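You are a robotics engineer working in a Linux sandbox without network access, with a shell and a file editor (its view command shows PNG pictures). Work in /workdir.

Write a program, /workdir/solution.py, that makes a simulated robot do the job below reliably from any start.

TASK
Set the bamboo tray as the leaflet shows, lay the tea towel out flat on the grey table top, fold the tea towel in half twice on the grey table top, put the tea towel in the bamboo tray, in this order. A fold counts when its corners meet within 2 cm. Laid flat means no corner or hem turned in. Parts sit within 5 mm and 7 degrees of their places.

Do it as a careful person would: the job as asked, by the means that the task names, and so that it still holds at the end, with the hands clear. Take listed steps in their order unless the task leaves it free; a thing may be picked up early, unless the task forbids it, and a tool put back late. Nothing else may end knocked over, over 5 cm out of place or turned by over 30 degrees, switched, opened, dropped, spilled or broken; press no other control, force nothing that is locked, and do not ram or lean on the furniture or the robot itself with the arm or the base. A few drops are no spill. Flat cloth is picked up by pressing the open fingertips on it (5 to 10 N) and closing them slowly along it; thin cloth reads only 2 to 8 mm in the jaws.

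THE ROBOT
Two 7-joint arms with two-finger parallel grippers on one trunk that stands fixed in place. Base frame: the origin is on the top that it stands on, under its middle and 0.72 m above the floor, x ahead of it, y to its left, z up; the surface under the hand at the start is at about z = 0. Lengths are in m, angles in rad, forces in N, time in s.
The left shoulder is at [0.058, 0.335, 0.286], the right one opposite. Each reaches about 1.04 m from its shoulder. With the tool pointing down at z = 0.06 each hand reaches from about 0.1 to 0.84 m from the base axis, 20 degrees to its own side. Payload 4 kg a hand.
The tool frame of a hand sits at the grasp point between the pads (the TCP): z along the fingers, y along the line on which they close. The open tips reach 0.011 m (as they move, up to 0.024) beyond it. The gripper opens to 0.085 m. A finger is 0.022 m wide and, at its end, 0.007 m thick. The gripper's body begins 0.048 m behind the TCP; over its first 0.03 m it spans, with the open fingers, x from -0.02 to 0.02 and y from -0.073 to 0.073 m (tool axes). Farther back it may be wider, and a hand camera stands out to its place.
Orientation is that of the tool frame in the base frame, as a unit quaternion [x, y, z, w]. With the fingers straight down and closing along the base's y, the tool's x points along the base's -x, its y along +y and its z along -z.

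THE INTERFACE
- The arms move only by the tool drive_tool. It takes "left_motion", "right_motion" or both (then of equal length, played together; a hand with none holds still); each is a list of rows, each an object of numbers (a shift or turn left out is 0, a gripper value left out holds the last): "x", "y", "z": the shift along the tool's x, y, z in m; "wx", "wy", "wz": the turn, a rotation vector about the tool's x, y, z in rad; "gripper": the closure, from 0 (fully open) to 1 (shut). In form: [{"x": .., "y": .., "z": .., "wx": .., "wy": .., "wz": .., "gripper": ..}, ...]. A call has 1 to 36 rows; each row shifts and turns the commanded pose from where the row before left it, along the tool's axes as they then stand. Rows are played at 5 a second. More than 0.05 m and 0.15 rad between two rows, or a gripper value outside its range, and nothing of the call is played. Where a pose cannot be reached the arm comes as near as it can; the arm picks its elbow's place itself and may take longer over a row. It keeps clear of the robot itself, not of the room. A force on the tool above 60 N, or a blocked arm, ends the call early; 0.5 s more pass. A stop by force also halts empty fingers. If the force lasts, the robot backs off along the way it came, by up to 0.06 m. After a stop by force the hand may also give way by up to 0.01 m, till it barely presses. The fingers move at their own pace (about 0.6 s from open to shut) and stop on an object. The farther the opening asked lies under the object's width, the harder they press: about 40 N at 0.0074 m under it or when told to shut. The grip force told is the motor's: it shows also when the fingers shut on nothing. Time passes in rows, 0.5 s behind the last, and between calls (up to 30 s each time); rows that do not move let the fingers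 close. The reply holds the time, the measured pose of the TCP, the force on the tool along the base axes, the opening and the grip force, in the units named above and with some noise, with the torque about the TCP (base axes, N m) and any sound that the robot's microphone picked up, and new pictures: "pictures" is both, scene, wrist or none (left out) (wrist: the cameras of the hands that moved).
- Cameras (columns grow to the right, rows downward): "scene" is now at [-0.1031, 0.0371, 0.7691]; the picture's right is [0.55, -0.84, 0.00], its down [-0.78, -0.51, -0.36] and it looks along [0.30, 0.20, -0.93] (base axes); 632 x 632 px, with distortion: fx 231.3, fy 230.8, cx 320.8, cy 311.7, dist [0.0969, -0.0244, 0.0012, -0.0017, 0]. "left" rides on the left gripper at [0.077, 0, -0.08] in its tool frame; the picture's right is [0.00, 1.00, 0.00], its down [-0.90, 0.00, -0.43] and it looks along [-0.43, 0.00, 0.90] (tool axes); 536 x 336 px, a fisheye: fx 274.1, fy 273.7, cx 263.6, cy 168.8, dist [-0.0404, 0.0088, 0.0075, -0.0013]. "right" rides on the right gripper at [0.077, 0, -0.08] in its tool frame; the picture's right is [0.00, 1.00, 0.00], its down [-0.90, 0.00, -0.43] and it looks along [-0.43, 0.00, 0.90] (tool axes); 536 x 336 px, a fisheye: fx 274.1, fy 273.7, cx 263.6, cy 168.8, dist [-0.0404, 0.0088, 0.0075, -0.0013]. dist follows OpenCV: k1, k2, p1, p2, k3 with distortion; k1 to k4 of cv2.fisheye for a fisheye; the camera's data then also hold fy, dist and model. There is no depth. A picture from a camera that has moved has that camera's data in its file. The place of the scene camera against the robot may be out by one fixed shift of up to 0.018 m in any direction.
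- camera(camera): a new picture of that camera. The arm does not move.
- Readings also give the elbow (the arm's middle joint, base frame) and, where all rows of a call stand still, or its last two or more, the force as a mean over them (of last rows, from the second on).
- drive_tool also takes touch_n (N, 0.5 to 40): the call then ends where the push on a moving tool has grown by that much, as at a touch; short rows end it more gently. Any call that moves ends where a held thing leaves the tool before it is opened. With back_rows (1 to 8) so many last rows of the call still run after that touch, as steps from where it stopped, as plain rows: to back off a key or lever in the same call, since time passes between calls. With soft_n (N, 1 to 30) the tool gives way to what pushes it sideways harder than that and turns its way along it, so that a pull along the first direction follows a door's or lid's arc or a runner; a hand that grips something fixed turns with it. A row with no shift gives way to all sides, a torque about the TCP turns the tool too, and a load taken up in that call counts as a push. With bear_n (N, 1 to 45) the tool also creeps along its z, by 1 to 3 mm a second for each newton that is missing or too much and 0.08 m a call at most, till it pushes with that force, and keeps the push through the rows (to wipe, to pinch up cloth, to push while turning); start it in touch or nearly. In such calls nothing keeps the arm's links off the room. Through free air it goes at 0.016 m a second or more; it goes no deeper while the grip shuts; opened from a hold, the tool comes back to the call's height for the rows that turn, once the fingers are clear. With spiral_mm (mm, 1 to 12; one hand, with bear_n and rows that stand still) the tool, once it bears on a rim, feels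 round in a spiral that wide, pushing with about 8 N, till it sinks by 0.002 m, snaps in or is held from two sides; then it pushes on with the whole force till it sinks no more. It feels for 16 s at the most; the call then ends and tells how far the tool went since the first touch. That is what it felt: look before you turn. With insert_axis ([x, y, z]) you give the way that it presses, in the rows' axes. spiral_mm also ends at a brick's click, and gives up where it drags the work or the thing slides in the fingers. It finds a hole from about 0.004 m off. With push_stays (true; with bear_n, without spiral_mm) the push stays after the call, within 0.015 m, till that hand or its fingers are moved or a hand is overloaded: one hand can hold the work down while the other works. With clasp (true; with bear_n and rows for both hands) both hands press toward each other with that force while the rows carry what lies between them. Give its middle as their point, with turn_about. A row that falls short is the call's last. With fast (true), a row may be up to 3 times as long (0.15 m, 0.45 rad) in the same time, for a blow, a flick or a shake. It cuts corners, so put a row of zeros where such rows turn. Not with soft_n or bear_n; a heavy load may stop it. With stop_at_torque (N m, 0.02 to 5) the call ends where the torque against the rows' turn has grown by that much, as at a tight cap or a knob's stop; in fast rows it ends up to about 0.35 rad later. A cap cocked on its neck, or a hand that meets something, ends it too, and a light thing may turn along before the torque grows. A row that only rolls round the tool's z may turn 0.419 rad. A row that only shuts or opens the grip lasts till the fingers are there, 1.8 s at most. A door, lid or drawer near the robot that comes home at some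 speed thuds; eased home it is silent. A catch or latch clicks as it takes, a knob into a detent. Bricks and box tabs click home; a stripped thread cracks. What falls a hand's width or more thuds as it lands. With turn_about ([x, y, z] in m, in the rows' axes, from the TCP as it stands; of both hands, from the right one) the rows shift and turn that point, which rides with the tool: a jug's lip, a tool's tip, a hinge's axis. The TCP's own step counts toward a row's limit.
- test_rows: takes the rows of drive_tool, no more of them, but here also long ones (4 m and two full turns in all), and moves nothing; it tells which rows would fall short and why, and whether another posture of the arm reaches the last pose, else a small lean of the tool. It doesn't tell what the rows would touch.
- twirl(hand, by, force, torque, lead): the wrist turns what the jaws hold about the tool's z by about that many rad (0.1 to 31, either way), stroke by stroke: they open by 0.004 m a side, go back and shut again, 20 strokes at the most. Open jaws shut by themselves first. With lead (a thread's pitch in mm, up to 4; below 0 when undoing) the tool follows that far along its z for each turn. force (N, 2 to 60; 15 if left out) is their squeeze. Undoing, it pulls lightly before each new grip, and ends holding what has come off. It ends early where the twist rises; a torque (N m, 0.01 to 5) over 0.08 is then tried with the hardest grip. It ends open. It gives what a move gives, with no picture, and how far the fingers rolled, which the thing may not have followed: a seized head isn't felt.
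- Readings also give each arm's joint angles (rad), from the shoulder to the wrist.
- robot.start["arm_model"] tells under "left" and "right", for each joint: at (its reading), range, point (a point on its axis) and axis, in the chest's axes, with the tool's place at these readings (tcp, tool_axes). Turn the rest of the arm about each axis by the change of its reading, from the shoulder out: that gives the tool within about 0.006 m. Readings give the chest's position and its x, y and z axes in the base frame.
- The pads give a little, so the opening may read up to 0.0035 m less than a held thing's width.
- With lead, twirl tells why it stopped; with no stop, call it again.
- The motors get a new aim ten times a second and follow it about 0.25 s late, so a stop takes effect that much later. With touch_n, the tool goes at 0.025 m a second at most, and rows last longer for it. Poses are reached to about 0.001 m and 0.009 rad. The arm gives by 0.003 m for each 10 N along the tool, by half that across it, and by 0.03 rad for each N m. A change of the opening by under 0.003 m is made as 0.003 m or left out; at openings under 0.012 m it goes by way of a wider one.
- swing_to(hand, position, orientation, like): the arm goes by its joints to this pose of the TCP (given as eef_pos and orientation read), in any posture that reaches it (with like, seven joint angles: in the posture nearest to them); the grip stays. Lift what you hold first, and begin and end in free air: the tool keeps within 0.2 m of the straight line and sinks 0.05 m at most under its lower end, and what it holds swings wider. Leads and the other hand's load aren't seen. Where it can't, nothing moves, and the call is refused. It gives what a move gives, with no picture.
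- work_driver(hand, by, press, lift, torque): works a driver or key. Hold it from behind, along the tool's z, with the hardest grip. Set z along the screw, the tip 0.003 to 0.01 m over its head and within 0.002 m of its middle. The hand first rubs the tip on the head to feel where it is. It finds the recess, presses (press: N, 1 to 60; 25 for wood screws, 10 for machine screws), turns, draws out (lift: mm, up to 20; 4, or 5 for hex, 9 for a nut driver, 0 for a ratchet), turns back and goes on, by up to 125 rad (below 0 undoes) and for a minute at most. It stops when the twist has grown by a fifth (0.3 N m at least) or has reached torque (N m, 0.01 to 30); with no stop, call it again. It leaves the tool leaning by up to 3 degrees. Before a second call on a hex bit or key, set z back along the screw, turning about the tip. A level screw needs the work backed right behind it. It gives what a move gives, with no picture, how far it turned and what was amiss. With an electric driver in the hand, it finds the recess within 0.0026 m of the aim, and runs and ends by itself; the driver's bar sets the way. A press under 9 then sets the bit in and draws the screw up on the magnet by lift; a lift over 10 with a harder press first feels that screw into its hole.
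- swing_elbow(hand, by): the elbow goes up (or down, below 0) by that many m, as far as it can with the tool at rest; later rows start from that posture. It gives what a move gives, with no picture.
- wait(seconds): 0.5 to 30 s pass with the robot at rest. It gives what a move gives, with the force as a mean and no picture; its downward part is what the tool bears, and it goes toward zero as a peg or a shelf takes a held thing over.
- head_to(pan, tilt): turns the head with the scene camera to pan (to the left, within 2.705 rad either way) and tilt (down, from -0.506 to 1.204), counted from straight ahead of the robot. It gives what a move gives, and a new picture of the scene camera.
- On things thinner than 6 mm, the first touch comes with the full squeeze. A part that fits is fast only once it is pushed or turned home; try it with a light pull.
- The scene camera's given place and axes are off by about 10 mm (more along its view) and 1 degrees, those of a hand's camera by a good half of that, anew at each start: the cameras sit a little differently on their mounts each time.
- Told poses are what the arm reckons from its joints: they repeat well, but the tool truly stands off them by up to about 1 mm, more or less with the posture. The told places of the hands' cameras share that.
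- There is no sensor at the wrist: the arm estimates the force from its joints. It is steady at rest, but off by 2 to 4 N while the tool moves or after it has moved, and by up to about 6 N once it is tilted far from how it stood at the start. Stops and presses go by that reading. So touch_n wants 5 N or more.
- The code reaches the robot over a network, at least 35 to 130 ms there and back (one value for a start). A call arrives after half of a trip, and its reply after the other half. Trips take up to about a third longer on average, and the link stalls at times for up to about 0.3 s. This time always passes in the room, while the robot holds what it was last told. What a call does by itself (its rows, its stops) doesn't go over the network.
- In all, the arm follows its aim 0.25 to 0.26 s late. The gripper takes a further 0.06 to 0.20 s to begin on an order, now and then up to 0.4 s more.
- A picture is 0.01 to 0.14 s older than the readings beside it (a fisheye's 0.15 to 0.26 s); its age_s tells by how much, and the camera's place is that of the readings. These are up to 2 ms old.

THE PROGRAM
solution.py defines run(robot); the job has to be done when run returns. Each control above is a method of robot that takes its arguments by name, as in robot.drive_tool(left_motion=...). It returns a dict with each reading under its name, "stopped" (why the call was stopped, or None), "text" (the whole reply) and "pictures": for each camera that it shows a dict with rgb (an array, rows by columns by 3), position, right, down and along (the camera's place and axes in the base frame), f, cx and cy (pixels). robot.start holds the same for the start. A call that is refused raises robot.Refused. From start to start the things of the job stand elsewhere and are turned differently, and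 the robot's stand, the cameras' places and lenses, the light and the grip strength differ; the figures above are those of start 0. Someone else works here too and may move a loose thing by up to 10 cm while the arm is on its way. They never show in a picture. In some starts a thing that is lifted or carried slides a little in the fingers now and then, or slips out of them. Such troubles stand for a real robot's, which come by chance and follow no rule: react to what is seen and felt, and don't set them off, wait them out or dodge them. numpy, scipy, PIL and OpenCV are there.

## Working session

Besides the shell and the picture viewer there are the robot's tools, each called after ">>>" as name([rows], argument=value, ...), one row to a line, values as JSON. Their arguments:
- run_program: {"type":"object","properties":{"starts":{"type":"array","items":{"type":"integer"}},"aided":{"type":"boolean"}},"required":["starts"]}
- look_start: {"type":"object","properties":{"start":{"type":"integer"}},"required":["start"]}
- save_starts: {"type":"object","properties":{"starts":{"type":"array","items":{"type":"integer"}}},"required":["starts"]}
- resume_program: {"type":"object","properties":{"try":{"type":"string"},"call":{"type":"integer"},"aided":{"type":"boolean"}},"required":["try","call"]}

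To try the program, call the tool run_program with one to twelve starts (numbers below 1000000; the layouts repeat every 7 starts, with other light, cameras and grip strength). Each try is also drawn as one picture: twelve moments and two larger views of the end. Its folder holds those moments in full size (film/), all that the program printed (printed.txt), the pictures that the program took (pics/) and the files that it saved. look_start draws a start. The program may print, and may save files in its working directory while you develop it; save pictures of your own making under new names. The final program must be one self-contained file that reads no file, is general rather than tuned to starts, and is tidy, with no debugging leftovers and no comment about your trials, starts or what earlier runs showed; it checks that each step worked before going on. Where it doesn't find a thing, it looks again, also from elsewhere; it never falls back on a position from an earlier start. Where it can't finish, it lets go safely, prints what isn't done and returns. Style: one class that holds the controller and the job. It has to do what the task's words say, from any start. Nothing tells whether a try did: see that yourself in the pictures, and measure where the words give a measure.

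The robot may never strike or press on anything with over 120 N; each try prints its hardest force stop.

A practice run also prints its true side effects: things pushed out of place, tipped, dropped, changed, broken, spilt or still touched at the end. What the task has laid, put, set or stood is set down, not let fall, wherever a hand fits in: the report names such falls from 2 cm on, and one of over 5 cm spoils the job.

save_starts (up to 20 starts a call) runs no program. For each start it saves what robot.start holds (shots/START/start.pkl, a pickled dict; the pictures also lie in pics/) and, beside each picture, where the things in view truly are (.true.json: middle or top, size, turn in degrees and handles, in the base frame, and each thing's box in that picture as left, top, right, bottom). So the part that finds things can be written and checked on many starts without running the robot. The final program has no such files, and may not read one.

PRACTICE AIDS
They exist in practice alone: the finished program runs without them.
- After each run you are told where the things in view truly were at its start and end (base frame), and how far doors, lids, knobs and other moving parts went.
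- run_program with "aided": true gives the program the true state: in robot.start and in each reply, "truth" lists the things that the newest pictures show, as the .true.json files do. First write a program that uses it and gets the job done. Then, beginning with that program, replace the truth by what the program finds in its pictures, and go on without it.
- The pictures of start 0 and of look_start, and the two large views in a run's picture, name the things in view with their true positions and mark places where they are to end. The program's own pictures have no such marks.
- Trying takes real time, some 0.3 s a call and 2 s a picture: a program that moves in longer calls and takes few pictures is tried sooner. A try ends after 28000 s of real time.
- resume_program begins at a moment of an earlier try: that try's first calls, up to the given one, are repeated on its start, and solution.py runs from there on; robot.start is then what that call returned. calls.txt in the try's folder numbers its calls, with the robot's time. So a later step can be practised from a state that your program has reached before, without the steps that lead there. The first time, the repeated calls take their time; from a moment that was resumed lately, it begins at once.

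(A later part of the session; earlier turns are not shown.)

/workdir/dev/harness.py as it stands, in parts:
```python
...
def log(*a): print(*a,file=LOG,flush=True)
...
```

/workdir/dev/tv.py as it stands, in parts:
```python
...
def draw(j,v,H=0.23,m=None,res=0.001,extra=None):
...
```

>>> run_program(starts=[50,51,52,53,54,55,56,57,58,59,60,61], aided=true)

```text
start 50: the program ran to its end; ended at 730 s after 351 calls; force stops 0; side effects: none; picture: runs/054_start50/film.png
truly, at the start (base frame, m): brewing cup middle [0.396, 0.122, 0.037], turned 40.0 degrees; steel infuser middle [0.274, 0.019, 0.032], turned 40.0 degrees; china lid middle [0.396, 0.014, 0.021], turned 40.0 degrees; tasting bowl middle [0.327, -0.044, 0.027], turned 40.0 degrees; sample jar middle [0.459, 0.064, 0.032], turned 40.0 degrees; sand timer middle [0.332, 0.074, 0.042], turned 40.0 degrees; tea towel middle [0.588, 0.655, 0.017], its own corners [[0.648, 0.542, 0.001], [0.746, 0.611, 0.001], [0.558, 0.821, 0.001], [0.446, 0.727, 0.001]], 43% lying open; grey table top top [0.235, 0.289, 0.0], turned -135.0 degrees; bamboo tray top [0.589, 0.309, 0.006], turned 45.0 degrees; tasting leaflet middle [0.227, 0.585, 0.133], turned 46.0 degrees; short parts board middle [0.361, 0.04, 0.003], turned 40.0 degrees; bamboo tray middle [0.56, 0.338, 0.012], turned 45.0 degrees
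truly, at the end (base frame, m): brewing cup middle [0.413, 0.354, 0.037], turned 69.0 degrees; steel infuser middle [0.412, 0.354, 0.052], turned 88.0 degrees; china lid middle [0.413, 0.353, 0.086], turned 69.0 degrees; tasting bowl middle [0.469, 0.409, 0.027], turned 69.0 degrees; sample jar middle [0.517, 0.458, 0.032], turned 73.0 degrees; sand timer middle [0.554, 0.495, 0.042], turned 69.0 degrees; tea towel middle [0.307, 0.061, 0.003], its own corners [[0.084, 0.119, 0.008], [0.251, 0.232, 0.001], [0.495, -0.016, 0.001], [0.295, -0.147, 0.003]], 89% lying open; grey table top top [0.235, 0.289, 0.0], turned -135.0 degrees; bamboo tray top [0.589, 0.309, 0.006], turned 45.0 degrees; bamboo tray middle [0.56, 0.338, 0.012], turned 45.0 degrees; tasting leaflet middle [0.227, 0.585, 0.133], turned 46.0 degrees

start 51: the program ran to its end; ended at 713 s after 376 calls; force stops 0; side effects: none; picture: runs/054_start51/film.png
truly, at the start (base frame, m): brewing cup middle [0.408, 0.128, 0.037], turned 36.0 degrees; steel infuser middle [0.279, 0.033, 0.032], turned 36.0 degrees; china lid middle [0.4, 0.02, 0.021], turned 36.0 degrees; tasting bowl middle [0.328, -0.033, 0.027], turned 36.0 degrees; sample jar middle [0.467, 0.065, 0.032], turned 36.0 degrees; sand timer middle [0.341, 0.084, 0.042], turned 36.0 degrees; tea towel middle [0.589, 0.655, 0.017], its own corners [[0.648, 0.542, 0.001], [0.747, 0.611, 0.001], [0.558, 0.821, 0.001], [0.446, 0.727, 0.001]], 43% lying open; grey table top top [0.235, 0.288, 0.0], turned -135.0 degrees; bamboo tray top [0.589, 0.309, 0.006], turned 45.0 degrees; short parts board middle [0.367, 0.048, 0.003], turned 36.0 degrees; tasting leaflet middle [0.219, 0.565, 0.133], turned 40.0 degrees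; bamboo tray middle [0.56, 0.338, 0.012], turned 45.0 degrees
truly, at the end (base frame, m): brewing cup middle [0.413, 0.354, 0.037], turned 64.0 degrees; steel infuser middle [0.415, 0.355, 0.052], turned 91.0 degrees; china lid middle [0.415, 0.354, 0.086], turned 65.0 degrees; tasting bowl middle [0.469, 0.409, 0.027], turned 70.0 degrees; sample jar middle [0.517, 0.459, 0.032], turned 57.0 degrees; sand timer middle [0.554, 0.496, 0.042], turned 65.0 degrees; tea towel middle [0.333, 0.036, 0.004], its own corners [[0.287, 0.22, 0.004], [0.273, 0.217, 0.002], [0.492, -0.059, -0.018], [0.469, -0.019, 0.001]], 52% lying open; grey table top top [0.235, 0.288, 0.0], turned -135.0 degrees; bamboo tray top [0.589, 0.309, 0.006], turned 45.0 degrees; bamboo tray middle [0.56, 0.338, 0.012], turned 45.0 degrees; tasting leaflet middle [0.219, 0.565, 0.133], turned 40.0 degrees

start 52: the program ran to its end; ended at 902 s after 457 calls; force stops 0; side effects: none; picture: runs/054_start52/film.png
truly, at the start (base frame, m): brewing cup middle [0.368, 0.116, 0.037], turned 48.0 degrees; steel infuser middle [0.261, -0.003, 0.032], turned 48.0 degrees; china lid middle [0.382, 0.009, 0.021], turned 48.0 degrees; tasting bowl middle [0.322, -0.058, 0.027], turned 48.0 degrees; sample jar middle [0.438, 0.066, 0.032], turned 48.0 degrees; sand timer middle [0.311, 0.06, 0.042], turned 48.0 degrees; tea towel middle [0.588, 0.655, 0.017], its own corners [[0.648, 0.542, 0.001], [0.746, 0.611, 0.001], [0.558, 0.821, 0.001], [0.446, 0.727, 0.001]], 43% lying open; grey table top top [0.235, 0.289, 0.0], turned -135.0 degrees; bamboo tray top [0.589, 0.309, 0.006], turned 45.0 degrees; short parts board middle [0.344, 0.03, 0.003], turned 48.0 degrees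; tasting leaflet middle [0.204, 0.595, 0.133], turned 58.0 degrees; bamboo tray middle [0.56, 0.338, 0.012], turned 45.0 degrees
truly, at the end (base frame, m): brewing cup middle [0.414, 0.355, 0.037], turned 77.0 degrees; steel infuser middle [0.413, 0.354, 0.052], turned 87.0 degrees; china lid middle [0.413, 0.355, 0.086], turned 74.0 degrees; tasting bowl middle [0.469, 0.411, 0.027], turned 76.0 degrees; sample jar middle [0.517, 0.459, 0.032], turned 79.0 degrees; sand timer middle [0.554, 0.496, 0.042], turned 78.0 degrees; tea towel middle [0.602, 0.317, 0.018], its own corners [[0.564, 0.206, 0.007], [0.677, 0.353, 0.007], [0.564, 0.202, 0.016], [0.572, 0.202, 0.019]], 29% lying open; grey table top top [0.235, 0.289, 0.0], turned -135.0 degrees; bamboo tray top [0.589, 0.309, 0.006], turned 45.0 degrees; bamboo tray middle [0.56, 0.338, 0.012], turned 45.0 degrees; tasting leaflet middle [0.204, 0.595, 0.133], turned 58.0 degrees

start 53: the program ran to its end; ended at 666 s after 347 calls; force stops 0; side effects: none; picture: runs/054_start53/film.png
truly, at the start (base frame, m): brewing cup middle [0.408, 0.124, 0.037], turned 40.0 degrees; steel infuser middle [0.286, 0.02, 0.032], turned 40.0 degrees; china lid middle [0.408, 0.016, 0.021], turned 40.0 degrees; tasting bowl middle [0.339, -0.042, 0.027], turned 40.0 degrees; sample jar middle [0.471, 0.065, 0.032], turned 40.0 degrees; sand timer middle [0.344, 0.076, 0.042], turned 40.0 degrees; tea towel middle [0.589, 0.655, 0.017], its own corners [[0.648, 0.542, 0.001], [0.747, 0.611, 0.001], [0.558, 0.821, 0.001], [0.446, 0.727, 0.001]], 43% lying open; grey table top top [0.235, 0.288, 0.0], turned -135.0 degrees; bamboo tray top [0.589, 0.309, 0.006], turned 45.0 degrees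; tasting leaflet middle [0.189, 0.62, 0.133], turned 41.0 degrees; short parts board middle [0.373, 0.041, 0.003], turned 40.0 degrees; bamboo tray middle [0.56, 0.338, 0.012], turned 45.0 degrees
truly, at the end (base frame, m): brewing cup middle [0.41, 0.35, 0.037], turned 68.0 degrees; steel infuser middle [0.411, 0.351, 0.052], turned 92.0 degrees; china lid middle [0.411, 0.352, 0.086], turned 71.0 degrees; tasting bowl middle [0.466, 0.406, 0.027], turned 71.0 degrees; sample jar middle [0.513, 0.455, 0.032], turned 69.0 degrees; sand timer middle [0.549, 0.493, 0.042], turned 69.0 degrees; tea towel middle [0.596, 0.32, 0.016], its own corners [[0.561, 0.202, 0.007], [0.654, 0.331, 0.009], [0.564, 0.2, 0.012], [0.567, 0.197, 0.009]], 29% lying open; grey table top top [0.235, 0.288, 0.0], turned -135.0 degrees; bamboo tray top [0.587, 0.308, 0.006], turned 46.0 degrees; bamboo tray middle [0.557, 0.337, 0.012], turned 46.0 degrees; tasting leaflet middle [0.189, 0.62, 0.133], turned 41.0 degrees

start 54: the program ran to its end; ended at 719 s after 346 calls; force stops 0; side effects: none; picture: runs/054_start54/film.png
truly, at the start (base frame, m): brewing cup middle [0.388, 0.118, 0.037], turned 35.0 degrees; steel infuser middle [0.258, 0.025, 0.032], turned 35.0 degrees; china lid middle [0.379, 0.01, 0.021], turned 35.0 degrees; tasting bowl middle [0.306, -0.042, 0.027], turned 35.0 degrees; sample jar middle [0.446, 0.054, 0.032], turned 35.0 degrees; sand timer middle [0.32, 0.075, 0.042], turned 35.0 degrees; tea towel middle [0.588, 0.655, 0.017], its own corners [[0.648, 0.542, 0.001], [0.746, 0.611, 0.001], [0.558, 0.821, 0.001], [0.446, 0.727, 0.001]], 43% lying open; grey table top top [0.235, 0.289, 0.0], turned -135.0 degrees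; bamboo tray top [0.589, 0.309, 0.006], turned 45.0 degrees; short parts board middle [0.346, 0.039, 0.003], turned 35.0 degrees; tasting leaflet middle [0.223, 0.575, 0.133], turned 53.0 degrees; bamboo tray middle [0.56, 0.338, 0.012], turned 45.0 degrees
truly, at the end (base frame, m): brewing cup middle [0.414, 0.354, 0.037], turned 64.0 degrees; steel infuser middle [0.414, 0.355, 0.052], turned 84.0 degrees; china lid middle [0.415, 0.356, 0.086], turned 67.0 degrees; tasting bowl middle [0.468, 0.41, 0.027], turned 64.0 degrees; sample jar middle [0.517, 0.459, 0.032], turned 64.0 degrees; sand timer middle [0.555, 0.495, 0.042], turned 64.0 degrees; tea towel middle [0.395, 0.107, 0.001], its own corners [[0.379, 0.334, 0.006], [0.179, 0.157, 0.001], [0.401, -0.11, 0.008], [0.614, 0.067, -0.006]], 99% lying open; grey table top top [0.235, 0.289, 0.0], turned -135.0 degrees; bamboo tray top [0.589, 0.309, 0.006], turned 45.0 degrees; bamboo tray middle [0.56, 0.338, 0.012], turned 45.0 degrees; tasting leaflet middle [0.223, 0.575, 0.133], turned 53.0 degrees

start 55: the program ran to its end; ended at 723 s after 360 calls; force stops 0; side effects: none; picture: runs/054_start55/film.png
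truly, at the start (base frame, m): brewing cup middle [0.402, 0.113, 0.037], turned 34.0 degrees; steel infuser middle [0.27, 0.023, 0.032], turned 34.0 degrees; china lid middle [0.391, 0.006, 0.021], turned 34.0 degrees; tasting bowl middle [0.316, -0.045, 0.027], turned 34.0 degrees; sample jar middle [0.458, 0.048, 0.032], turned 34.0 degrees; sand timer middle [0.333, 0.072, 0.042], turned 34.0 degrees; tea towel middle [0.589, 0.655, 0.017], its own corners [[0.648, 0.542, 0.001], [0.747, 0.611, 0.001], [0.558, 0.821, 0.001], [0.446, 0.727, 0.001]], 43% lying open; grey table top top [0.235, 0.288, 0.0], turned -135.0 degrees; bamboo tray top [0.589, 0.309, 0.006], turned 45.0 degrees; bamboo tray middle [0.56, 0.338, 0.012], turned 45.0 degrees; tasting leaflet middle [0.207, 0.612, 0.133], turned 45.0 degrees; short parts board middle [0.359, 0.035, 0.003], turned 34.0 degrees
truly, at the end (base frame, m): brewing cup middle [0.413, 0.351, 0.037], turned 62.0 degrees; steel infuser middle [0.414, 0.351, 0.052], turned 96.0 degrees; china lid middle [0.415, 0.351, 0.086], turned 63.0 degrees; tasting bowl middle [0.469, 0.407, 0.027], turned 63.0 degrees; sample jar middle [0.516, 0.456, 0.032], turned 62.0 degrees; sand timer middle [0.553, 0.493, 0.042], turned 62.0 degrees; tea towel middle [0.287, 0.053, 0.002], its own corners [[0.249, 0.287, 0.001], [0.071, 0.075, 0.012], [0.323, -0.167, 0.011], [0.508, 0.035, 0.001]], 99% lying open; grey table top top [0.235, 0.288, 0.0], turned -135.0 degrees; bamboo tray top [0.589, 0.308, 0.006], turned 45.0 degrees; bamboo tray middle [0.56, 0.337, 0.012], turned 45.0 degrees; tasting leaflet middle [0.207, 0.612, 0.133], turned 45.0 degrees

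start 56: the program ran to its end; ended at 713 s after 379 calls; force stops 0; side effects: none; picture: runs/054_start56/film.png
truly, at the start (base frame, m): brewing cup middle [0.418, 0.117, 0.037], turned 32.0 degrees; steel infuser middle [0.283, 0.031, 0.032], turned 32.0 degrees; china lid middle [0.403, 0.01, 0.021], turned 32.0 degrees; tasting bowl middle [0.327, -0.038, 0.027], turned 32.0 degrees; sample jar middle [0.472, 0.051, 0.032], turned 32.0 degrees; sand timer middle [0.348, 0.079, 0.042], turned 32.0 degrees; tea towel middle [0.588, 0.655, 0.017], its own corners [[0.648, 0.542, 0.001], [0.746, 0.611, 0.001], [0.558, 0.821, 0.001], [0.446, 0.727, 0.001]], 43% lying open; grey table top top [0.235, 0.289, 0.0], turned -135.0 degrees; bamboo tray top [0.589, 0.309, 0.006], turned 45.0 degrees; short parts board middle [0.372, 0.041, 0.003], turned 32.0 degrees; tasting leaflet middle [0.189, 0.602, 0.133], turned 45.0 degrees; bamboo tray middle [0.56, 0.338, 0.012], turned 45.0 degrees
truly, at the end (base frame, m): brewing cup middle [0.413, 0.353, 0.037], turned 61.0 degrees; steel infuser middle [0.413, 0.352, 0.052], turned 81.0 degrees; china lid middle [0.414, 0.352, 0.086], turned 60.0 degrees; tasting bowl middle [0.469, 0.409, 0.027], turned 31.0 degrees; sample jar middle [0.518, 0.457, 0.032], turned 61.0 degrees; sand timer middle [0.554, 0.494, 0.042], turned 61.0 degrees; tea towel middle [0.589, 0.306, 0.012], its own corners [[0.566, 0.2, 0.017], [0.585, 0.214, 0.015], [0.552, 0.198, 0.007], [0.568, 0.195, 0.015]], 29% lying open; grey table top top [0.235, 0.289, 0.0], turned -135.0 degrees; bamboo tray top [0.589, 0.309, 0.006], turned 45.0 degrees; bamboo tray middle [0.56, 0.338, 0.012], turned 45.0 degrees;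 tasting leaflet middle [0.189, 0.602, 0.133], turned 45.0 degrees

start 57: the program ran to its end; ended at 763 s after 374 calls; force stops 0; side effects: none; picture: runs/054_start57/film.png
truly, at the start (base frame, m): brewing cup middle [0.396, 0.122, 0.037], turned 40.0 degrees; steel infuser middle [0.274, 0.019, 0.032], turned 40.0 degrees; china lid middle [0.396, 0.014, 0.021], turned 40.0 degrees; tasting bowl middle [0.327, -0.044, 0.027], turned 40.0 degrees; sample jar middle [0.459, 0.064, 0.032], turned 40.0 degrees; sand timer middle [0.332, 0.074, 0.042], turned 40.0 degrees; tea towel middle [0.589, 0.655, 0.017], its own corners [[0.648, 0.542, 0.001], [0.747, 0.611, 0.001], [0.558, 0.821, 0.001], [0.446, 0.727, 0.001]], 43% lying open; grey table top top [0.235, 0.288, 0.0], turned -135.0 degrees; bamboo tray top [0.589, 0.309, 0.006], turned 45.0 degrees; tasting leaflet middle [0.227, 0.585, 0.133], turned 46.0 degrees; short parts board middle [0.361, 0.04, 0.003], turned 40.0 degrees; bamboo tray middle [0.56, 0.338, 0.012], turned 45.0 degrees
truly, at the end (base frame, m): brewing cup middle [0.413, 0.355, 0.037], turned 68.0 degrees; steel infuser middle [0.412, 0.356, 0.052], turned 83.0 degrees; china lid middle [0.412, 0.357, 0.086], turned 61.0 degrees; tasting bowl middle [0.469, 0.409, 0.027], turned 69.0 degrees; sample jar middle [0.517, 0.458, 0.032], turned 69.0 degrees; sand timer middle [0.555, 0.496, 0.042], turned 69.0 degrees; tea towel middle [0.403, -0.03, 0.005], its own corners [[0.513, -0.043, 0.0], [0.509, -0.042, -0.016], [0.511, -0.028, -0.008], [0.49, -0.034, -0.013]], 28% lying open; grey table top top [0.235, 0.288, 0.0], turned -135.0 degrees; bamboo tray top [0.589, 0.309, 0.006], turned 45.0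 degrees; bamboo tray middle [0.56, 0.338, 0.012], turned 45.0 degrees; tasting leaflet middle [0.227, 0.585, 0.133], turned 46.0 degrees

start 58: the program ran to its end; ended at 700 s after 337 calls; force stops 0; side effects: none; picture: runs/054_start58/film.png
truly, at the start (base frame, m): brewing cup middle [0.408, 0.128, 0.037], turned 36.0 degrees; steel infuser middle [0.279, 0.033, 0.032], turned 36.0 degrees; china lid middle [0.4, 0.02, 0.021], turned 36.0 degrees; tasting bowl middle [0.328, -0.033, 0.027], turned 36.0 degrees; sample jar middle [0.467, 0.065, 0.032], turned 36.0 degrees; sand timer middle [0.341, 0.084, 0.042], turned 36.0 degrees; tea towel middle [0.589, 0.655, 0.017], its own corners [[0.648, 0.542, 0.001], [0.747, 0.611, 0.001], [0.558, 0.821, 0.001], [0.446, 0.727, 0.001]], 43% lying open; grey table top top [0.235, 0.288, 0.0], turned -135.0 degrees; bamboo tray top [0.589, 0.309, 0.006], turned 45.0 degrees; short parts board middle [0.367, 0.048, 0.003], turned 36.0 degrees; tasting leaflet middle [0.219, 0.565, 0.133], turned 40.0 degrees; bamboo tray middle [0.56, 0.338, 0.012], turned 45.0 degrees
truly, at the end (base frame, m): brewing cup middle [0.414, 0.354, 0.037], turned 65.0 degrees; steel infuser middle [0.413, 0.353, 0.052], turned 85.0 degrees; china lid middle [0.415, 0.353, 0.086], turned 67.0 degrees; tasting bowl middle [0.47, 0.409, 0.027], turned 65.0 degrees; sample jar middle [0.517, 0.459, 0.032], turned 65.0 degrees; sand timer middle [0.555, 0.495, 0.042], turned 65.0 degrees; tea towel middle [0.342, 0.11, 0.002], its own corners [[0.393, -0.116, 0.011], [0.522, 0.071, 0.022], [0.304, 0.319, 0.024], [0.133, 0.12, 0.014]], 90% lying open; grey table top top [0.235, 0.288, 0.0], turned -135.0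 degrees; bamboo tray top [0.589, 0.309, 0.006], turned 45.0 degrees; bamboo tray middle [0.56, 0.338, 0.012], turned 45.0 degrees; tasting leaflet middle [0.219, 0.565, 0.133], turned 40.0 degrees

start 59: the program ran to its end; ended at 882 s after 425 calls; force stops 0; side effects: none; picture: runs/054_start59/film.png
truly, at the start (base frame, m): brewing cup middle [0.368, 0.116, 0.037], turned 48.0 degrees; steel infuser middle [0.261, -0.003, 0.032], turned 48.0 degrees; china lid middle [0.382, 0.009, 0.021], turned 48.0 degrees; tasting bowl middle [0.322, -0.058, 0.027], turned 48.0 degrees; sample jar middle [0.438, 0.066, 0.032], turned 48.0 degrees; sand timer middle [0.311, 0.06, 0.042], turned 48.0 degrees; tea towel middle [0.588, 0.655, 0.017], its own corners [[0.648, 0.542, 0.001], [0.746, 0.611, 0.001], [0.558, 0.821, 0.001], [0.446, 0.727, 0.001]], 43% lying open; grey table top top [0.235, 0.289, 0.0], turned -135.0 degrees; bamboo tray top [0.589, 0.309, 0.006], turned 45.0 degrees; tasting leaflet middle [0.204, 0.595, 0.133], turned 58.0 degrees; short parts board middle [0.344, 0.03, 0.003], turned 48.0 degrees; bamboo tray middle [0.56, 0.338, 0.012], turned 45.0 degrees
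truly, at the end (base frame, m): brewing cup middle [0.413, 0.353, 0.037], turned 76.0 degrees; steel infuser middle [0.412, 0.354, 0.052], turned 85.0 degrees; china lid middle [0.412, 0.356, 0.086], turned 72.0 degrees; tasting bowl middle [0.469, 0.409, 0.027], turned 76.0 degrees; sample jar middle [0.518, 0.458, 0.032], turned 77.0 degrees; sand timer middle [0.554, 0.494, 0.042], turned 77.0 degrees; tea towel middle [0.585, 0.314, 0.015], its own corners [[0.528, 0.221, 0.009], [0.572, 0.243, 0.008], [0.54, 0.208, 0.01], [0.571, 0.221, 0.028]], 27% lying open; grey table top top [0.235, 0.289, 0.0], turned -135.0 degrees; bamboo tray top [0.589, 0.309, 0.006], turned 45.0 degrees; bamboo tray middle [0.56, 0.338, 0.012], turned 45.0 degrees; tasting leaflet middle [0.204, 0.595, 0.133], turned 58.0 degrees

start 60: the program ran to its end; ended at 750 s after 379 calls; force stops 0; side effects: none; picture: runs/054_start60/film.png
truly, at the start (base frame, m): brewing cup middle [0.408, 0.124, 0.037], turned 40.0 degrees; steel infuser middle [0.286, 0.02, 0.032], turned 40.0 degrees; china lid middle [0.408, 0.016, 0.021], turned 40.0 degrees; tasting bowl middle [0.339, -0.042, 0.027], turned 40.0 degrees; sample jar middle [0.471, 0.065, 0.032], turned 40.0 degrees; sand timer middle [0.344, 0.076, 0.042], turned 40.0 degrees; tea towel middle [0.588, 0.655, 0.017], its own corners [[0.648, 0.542, 0.001], [0.746, 0.611, 0.001], [0.558, 0.821, 0.001], [0.446, 0.727, 0.001]], 43% lying open; grey table top top [0.235, 0.289, 0.0], turned -135.0 degrees; bamboo tray top [0.589, 0.309, 0.006], turned 45.0 degrees; short parts board middle [0.373, 0.041, 0.003], turned 40.0 degrees; tasting leaflet middle [0.189, 0.62, 0.133], turned 41.0 degrees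; bamboo tray middle [0.56, 0.338, 0.012], turned 45.0 degrees
truly, at the end (base frame, m): brewing cup middle [0.413, 0.354, 0.037], turned 67.0 degrees; steel infuser middle [0.413, 0.355, 0.052], turned 82.0 degrees; china lid middle [0.414, 0.355, 0.086], turned 61.0 degrees; tasting bowl middle [0.47, 0.409, 0.027], turned 69.0 degrees; sample jar middle [0.517, 0.457, 0.032], turned 75.0 degrees; sand timer middle [0.555, 0.494, 0.042], turned 69.0 degrees; tea towel middle [0.582, 0.299, 0.013], its own corners [[0.552, 0.196, 0.023], [0.562, 0.195, 0.021], [0.559, 0.19, 0.008], [0.57, 0.226, 0.007]], 27% lying open; grey table top top [0.235, 0.289, 0.0], turned -135.0 degrees; bamboo tray top [0.589, 0.308, 0.006], turned 44.0 degrees; bamboo tray middle [0.56, 0.337, 0.012], turned 44.0 degrees; tasting leaflet middle [0.189, 0.62, 0.133], turned 41.0 degrees

start 61: the program ran to its end; ended at 678 s after 361 calls; force stops 0; side effects: none; picture: runs/054_start61/film.png
truly, at the start (base frame, m): brewing cup middle [0.388, 0.118, 0.037], turned 35.0 degrees; steel infuser middle [0.258, 0.025, 0.032], turned 35.0 degrees; china lid middle [0.379, 0.01, 0.021], turned 35.0 degrees; tasting bowl middle [0.306, -0.042, 0.027], turned 35.0 degrees; sample jar middle [0.446, 0.054, 0.032], turned 35.0 degrees; sand timer middle [0.32, 0.075, 0.042], turned 35.0 degrees; tea towel middle [0.588, 0.655, 0.017], its own corners [[0.648, 0.542, 0.001], [0.746, 0.611, 0.001], [0.558, 0.821, 0.001], [0.446, 0.727, 0.001]], 43% lying open; grey table top top [0.235, 0.289, 0.0], turned -135.0 degrees; bamboo tray top [0.589, 0.309, 0.006], turned 45.0 degrees; short parts board middle [0.346, 0.039, 0.003], turned 35.0 degrees; tasting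 leaflet middle [0.223, 0.575, 0.133], turned 53.0 degrees; bamboo tray middle [0.56, 0.338, 0.012], turned 45.0 degrees
truly, at the end (base frame, m): brewing cup middle [0.414, 0.353, 0.037], turned 60.0 degrees; steel infuser middle [0.414, 0.351, 0.052], turned 84.0 degrees; china lid middle [0.414, 0.351, 0.086], turned 67.0 degrees; tasting bowl middle [0.47, 0.409, 0.027], turned 64.0 degrees; sample jar middle [0.518, 0.457, 0.032], turned 64.0 degrees; sand timer middle [0.554, 0.494, 0.042], turned 64.0 degrees; tea towel middle [0.582, 0.298, 0.011], its own corners [[0.553, 0.183, 0.013], [0.584, 0.205, 0.026], [0.551, 0.195, 0.007], [0.566, 0.192, 0.007]], 27% lying open; grey table top top [0.235, 0.289, 0.0], turned -135.0 degrees; bamboo tray top [0.589, 0.309, 0.006], turned 45.0 degrees; bamboo tray middle [0.56, 0.338, 0.012], turned 45.0 degrees; tasting leaflet middle [0.223, 0.575, 0.133], turned 53.0 degrees
```

```bash
cd /workdir; cat > dev/x.sh <<'E'
#!/bin/bash
cd /workdir; for d in runs/$1*_start*; do echo "== ${d: -8}"; grep -E "NOTE (X|REP|grips|span|draw|felt)|REFUSED" $d/log.txt | sed -E 's/NOTE (X |REP )?//; s/grips ([0-9.]{4})[^ ]* \[.*\] [-0-9.]+ ([0-9.]{4}).*/g\1:\2/; s/span ([0-9.]{4}).*/s\1/; s/draw.*/draw/; s/shut [0-9]+ //' | tr '\n' ';' | tr -d ',' | sed -E 's/;(open|iron|FOLD|IRON|STOW)/\n  \1/g'; echo; done
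E
chmod +x dev/x.sh; dev/x.sh 054
```

```text
== _start50
draw;0.57;g0.37:0.37;s0.41;0.57;g0.29:0.19;s0.18;0.78;g0.40:0.23;s0.23;0.79;g0.31:0.26;s0.31;0.74;g0.39:0.23;s0.24
  open 315 0*-1/-5/z3 1*2/1/z1 2:3/-1/z1 3:27/-16/z27
  iron lost 0.012 335;g0.46:0.31;s0.32;0.89;
== _start51
draw;0.55;g0.38:0.38;s0.42;0.57;g0.26:0.26;s0.26;0.77;g0.31:0.28;s0.31;0.96;g0.34:0.31
  open 277 0*-4/-4/z7 1:-1/-1/z1 2:1/-0/z1 3*8/1/z4
  iron 0.012 297 0:-2/-2/z8 1:-1/-1/z1 2:1/-0/z4 3*3/-1/z2 seen 19;FLAT 297  z [8 1 4 2] 1.0 0.012
  FOLD1 311 01:11/-8|15 23:-6/-52|52 z [9 3 1 2] 0.5 0.031
  FOLD2 342 01:13/-8|16 23:-6/-52|52 z [5 2 1 2] 0.5 0.031
  IRON2 350 01:13/-8|16 23:-3/-55|55 z [6 2 1 2] 0.51 0.029;felt 0.003
  STOWED 376 01:-12/8|14 23:12/45|50 z [4 2 -18 1] 0.52 0.029;
== _start52
draw;0.64;g0.39:0.39;s0.42;0.59;g0.28:0.19;s0.18;0.64;g0.40:0.26;s0.28;0.81;g0.41:0.27;s0.28;0.96;g0.48:0.31;s0.32
  open 316 0*-1/-3/z7 1:41/-11/z1 2:0/-0/z3 3*23/-0/z20
  iron 0.012 336 0*-3/-1/z6 1:43/-9/z1 2:-1/1/z1 3*6/-1/z16 seen 16;g0.45:0.31;s0.32
  open 352 0*-1/5/z10 1:24/5/z24 2:1/2/z8 3*6/5/z1
  iron 0.012 372 0*-2/4/z6 1:9/2/z17 2:2/2/z8 3*7/7/z1 seen 29;FLAT 372  z [6 17 8 1] 0.99 0.017
  FOLD1 386 01:36/-49|61 23:-3/20|20 z [1 1 1 1] 0.51 0.02;felt -0.0011
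  FOLD2 420 01:37/-46|59 02:2/4|18 03:6/-11|24 12:-35/49|63 13:-32/35|51 23:4/-15|15 z [1 1 19 21] 0.27 0.031
  IRON2 428 01:39/-47|61 02:-1/5|9 03:-6/-1|12 12:-40/52|66 13:-45/47|66 23:-6/-6|9 z [1 1 8 11] 0.27 0.03;felt 0.0008
  STOWED 457 02:-3/-3|10 03:3/-8|15 23:6/-6|9 z [7 7 16 19] 0.29 0.041;
== _start53
draw;0.47;g0.38:0.38;s0.43;0.59;g0.30:0.23;s0.23
  open 250 0*4/-8/z16 1*6/6/z15 2:1/-2/z1 3:3/2/z1
  iron 0.012 270 0*2/-3/z12 1*5/6/z14 2:-1/-1/z1 3:3/1/z1 seen 3;FLAT 270  z [12 14 1 1] 0.99 0.014
  FOLD1 285 01:8/-35|39 23:-42/8|43 z [15 1 1 3] 0.51 0.018;felt 0.0002
  FOLD2 310 01:11/-34|36 02:8/-0|21 03:-4/1|4 12:-3/34|39 13:-15/35|38 23:-12/1|21 z [1 1 20 3] 0.28 0.026
  IRON2 318 01:11/-33|35 02:2/1|7 03:-4/0|5 12:-8/34|36 13:-15/33|36 23:-6/-1|8 z [1 1 8 3] 0.28 0.026;felt 0.0012
  STOWED 347 02:1/-4|6 03:1/-8|8 23:0/-4|5 z [7 9 12 9] 0.29 0.048;
== _start54
draw;0.46;g0.38:0.38;s0.43;0.51;g0.27:0.20;s0.19;0.57;g0.28:0.19;s0.19;0.63;draw;0.37;draw;0.35;g0.18:0.28;s0.29;0.79;g0.47:0.31;s0.32
  open 326 0*23/-26/z39 1:1/-1/z1 2:3/1/z7 3*5/6/z16
  iron lost 0.0 346;
== _start55
draw;0.51;g0.38:0.38;s0.43;0.58;g0.27:0.27;s0.27;0.85;g0.39:0.24;s0.24
  open 268 0*-1/-2/z1 1*11/-7/z15 2:4/-2/z4 3:4/-3/z1
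  iron lost 0.0 288;g0.46:0.32;s0.32
  open 304 0*4/10/z14 1:4/7/z1 2:3/-4/z8 3*17/-11/z20
  iron lost 0.012 324;g0.39:0.31;s0.31
  open 340 0:-5/-3/z1 1*19/-1/z14 2*14/-6/z18 3:14/6/z3
  iron lost 0.0 360;
== _start56
draw;0.51;g0.39:0.39;s0.43;0.58;g0.29:0.19;s0.19;0.77;g0.40:0.24;s0.24
  open 282 0:2/-1/z1 1:6/-1/z1 2*9/9/z17 3*8/-4/z14
  iron 0.012 302 0:-1/-0/z4 1:3/-3/z1 2*4/2/z13 3*5/-2/z12 seen 6;FLAT 302  z [4 1 13 12] 0.99 0.013
  FOLD1 317 01:10/23|25 23:-16/-1|29 z [4 6 1 25] 0.51 0.025;felt 0.0003
  FOLD2 342 01:3/-23|23 02:10/10|19 03:-4/-2|5 12:7/33|34 13:-6/21|22 23:-13/-12|21 z [14 10 1 12] 0.28 0.028
  IRON2 350 01:2/-22|22 02:11/9|17 03:-4/-2|5 12:8/31|33 13:-6/20|21 23:-14/-11|20 z [11 9 1 9] 0.28 0.026;felt 0.0009
  STOWED 379 01:23/-4|24 02:-11/8|17 03:-2/-5|6 12:-35/12|38 13:-25/-1|25 23:9/-13|18 z [17 15 7 15] 0.29 0.032;
== _start57
draw;0.53;g0.38:0.38;s0.43;0.55;g0.29:0.19;s0.19;0.56;g0.28:0.25;s0.27;0.75;g0.30:0.24;s0.24
  open 281 0:-3/-2/z3 1:12/0/z16 2*7/0/z13 3*6/7/z14
  iron 0.0 301 0:-3/0/z1 1:8/0/z13 2*7/-1/z12 3*7/7/z14 seen 6;FLAT 301  z [1 13 12 14] 0.99 0.015
  FOLD1 315 01:-11/16|24 23:16/-6|19 z [1 15 10 1] 0.54 0.021;felt -0.0012
  FOLD2 340 01:-3/7|14 02:-14/-7|19 03:4/-13|18 12:-11/-14|18 13:7/-20|21 23:18/-6|19 z [13 1 3 1] 0.28 0.035
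  IRON2 348 01:-7/1|12 02:-18/-13|24 03:0/-18|21 12:-11/-15|18 13:7/-20|21 23:18/-5|18 z [11 1 2 1] 0.28 0.035;felt 0.005
  STOWED 374 01:-2/4|17 02:9/12|17 03:-10/23|28 12:11/8|16 13:-8/19|21 23:-19/11|22 z [0 -16 -8 -13] 0.28 0.03;
== _start58
draw;0.54;g0.38:0.38;s0.43;0.57;g0.29:0.21;s0.20;0.8;g0.39:0.23;s0.23
  open 264 0:5/0/z16 1:14/-15/z1 2*0/0/z1 3*11/-4/z15
  iron 0.0 284 0:4/1/z13 1:27/-6/z1 2*-0/1/z1 3*11/-3/z15 seen 16;g0.44:0.31;s0.32
  open 301 0*-0/1/z1 1:30/3/z19 2:6/2/z8 3*9/4/z5
  iron 0.012 321 0*-4/0/z1 1:12/1/z18 2:3/1/z6 3*1/4/z1 seen 5;g0.49:0.32;s0.32;0.9;
== _start59
draw;0.5;g0.39:0.39;s0.43;0.59;g0.29:0.19;s0.18;0.88;g0.34:0.28;0.85;g0.32:0.26;s0.26;0.86;g0.36:0.27;s0.27
  open 292 0*4/4/z1 1:20/17/z18 2:-1/1/z2 3*18/3/z6
  iron lost 0.0 312;g0.44:0.31;s0.32
  open 329 0*-5/-1/z3 1:43/-7/z1 2:6/-1/z7 3*16/-5/z11
  iron 0.012 349 0*-5/-2/z1 1:45/-6/z1 2:6/-1/z7 3*3/-3/z10 seen 15;FLAT 349  z [1 1 7 10] 1.0 0.01
  FOLD1 363 01:-13/-48|50 23:1/9|15 z [9 1 13 1] 0.51 0.03;felt -0.0006
  FOLD2 388 01:-8/-47|48 02:-18/-1|19 03:-19/-32|43 12:-11/46|48 13:-11/16|29 23:-1/-30|34 z [1 1 7 23] 0.27 0.054
  IRON2 396 01:-7/-47|47 02:-17/1|17 03:-22/-30|43 12:-10/48|49 13:-15/16|31 23:-5/-32|39 z [1 1 1 23] 0.27 0.032;felt -0.0002
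  STOWED 425 01:47/-16|49 02:-1/-18|18 03:30/-30|47 12:-47/-2|47 13:-16/-15|30 23:31/-13|38 z [9 8 10 28] 0.27 0.05;
== _start60
draw;0.52;g0.38:0.38;s0.43;0.56;g0.31:0.22;s0.22;0.58;g0.33:0.27;s0.29;0.86;g0.38:0.23;s0.23
  open 282 0:-2/2/z1 1:17/12/z1 2*5/3/z10 3*9/7/z15
  iron 0.012 302 0:-3/2/z3 1:11/8/z1 2*5/3/z8 3*9/8/z14 seen 20;FLAT 302  z [3 1 8 14] 0.99 0.014
  FOLD1 317 01:-8/28|30 23:24/-41|48 z [1 1 4 1] 0.51 0.019;felt 0.0001
  FOLD2 342 01:-5/-18|19 02:-11/-5|26 03:10/-40|47 12:-6/13|23 13:15/-22|32 23:21/-35|40 z [24 19 1 1] 0.27 0.037
  IRON2 350 01:-6/-8|10 02:-8/-6|17 03:13/-41|45 12:-2/2|11 13:19/-33|40 23:21/-35|41 z [14 12 1 1] 0.26 0.036;felt 0.0013
  STOWED 379 01:6/-8|10 02:1/-9|18 03:34/8|38 12:-6/-1|14 13:28/16|35 23:33/18|38 z [23 21 8 7] 0.27 0.043;
== _start61
draw;0.53;g0.39:0.39;s0.43;0.58;g0.28:0.21;s0.20;0.73;g0.40:0.23;s0.23
  open 265 0:12/3/z3 1:6/-9/z15 2*6/8/z17 3*4/6/z1
  iron 0.012 285 0:-1/-2/z1 1:5/-7/z12 2*3/5/z12 3*5/5/z1 seen 9;FLAT 285  z [1 12 12 1] 1.0 0.013
  FOLD1 299 01:23/30|38 23:-13/-7|15 z [4 1 1 6] 0.53 0.018;felt 0.0007
  FOLD2 324 01:6/-47|51 02:12/-8|14 03:-3/-17|17 12:6/40|44 13:-9/30|37 23:-15/-9|17 z [1 20 1 1] 0.27 0.028
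  IRON2 332 01:-0/-35|41 02:13/-7|15 03:-1/-17|17 12:13/28|37 13:-1/18|27 23:-14/-10|17 z [1 21 1 1] 0.27 0.03;felt 0.0017
  STOWED 361 01:37/-6|40 02:7/10|14 03:16/-3|17 12:-30/16|39 13:-22/4|29 23:8/-13|15 z [13 26 7 7] 0.27 0.03;
```

```bash
cd /workdir && RES=0.0026 python3 dev/ts.py 7 054_start50 054_start52 054_start54 054_start56 054_start57 054_start59 054_start61
```

```text
(no output)
```

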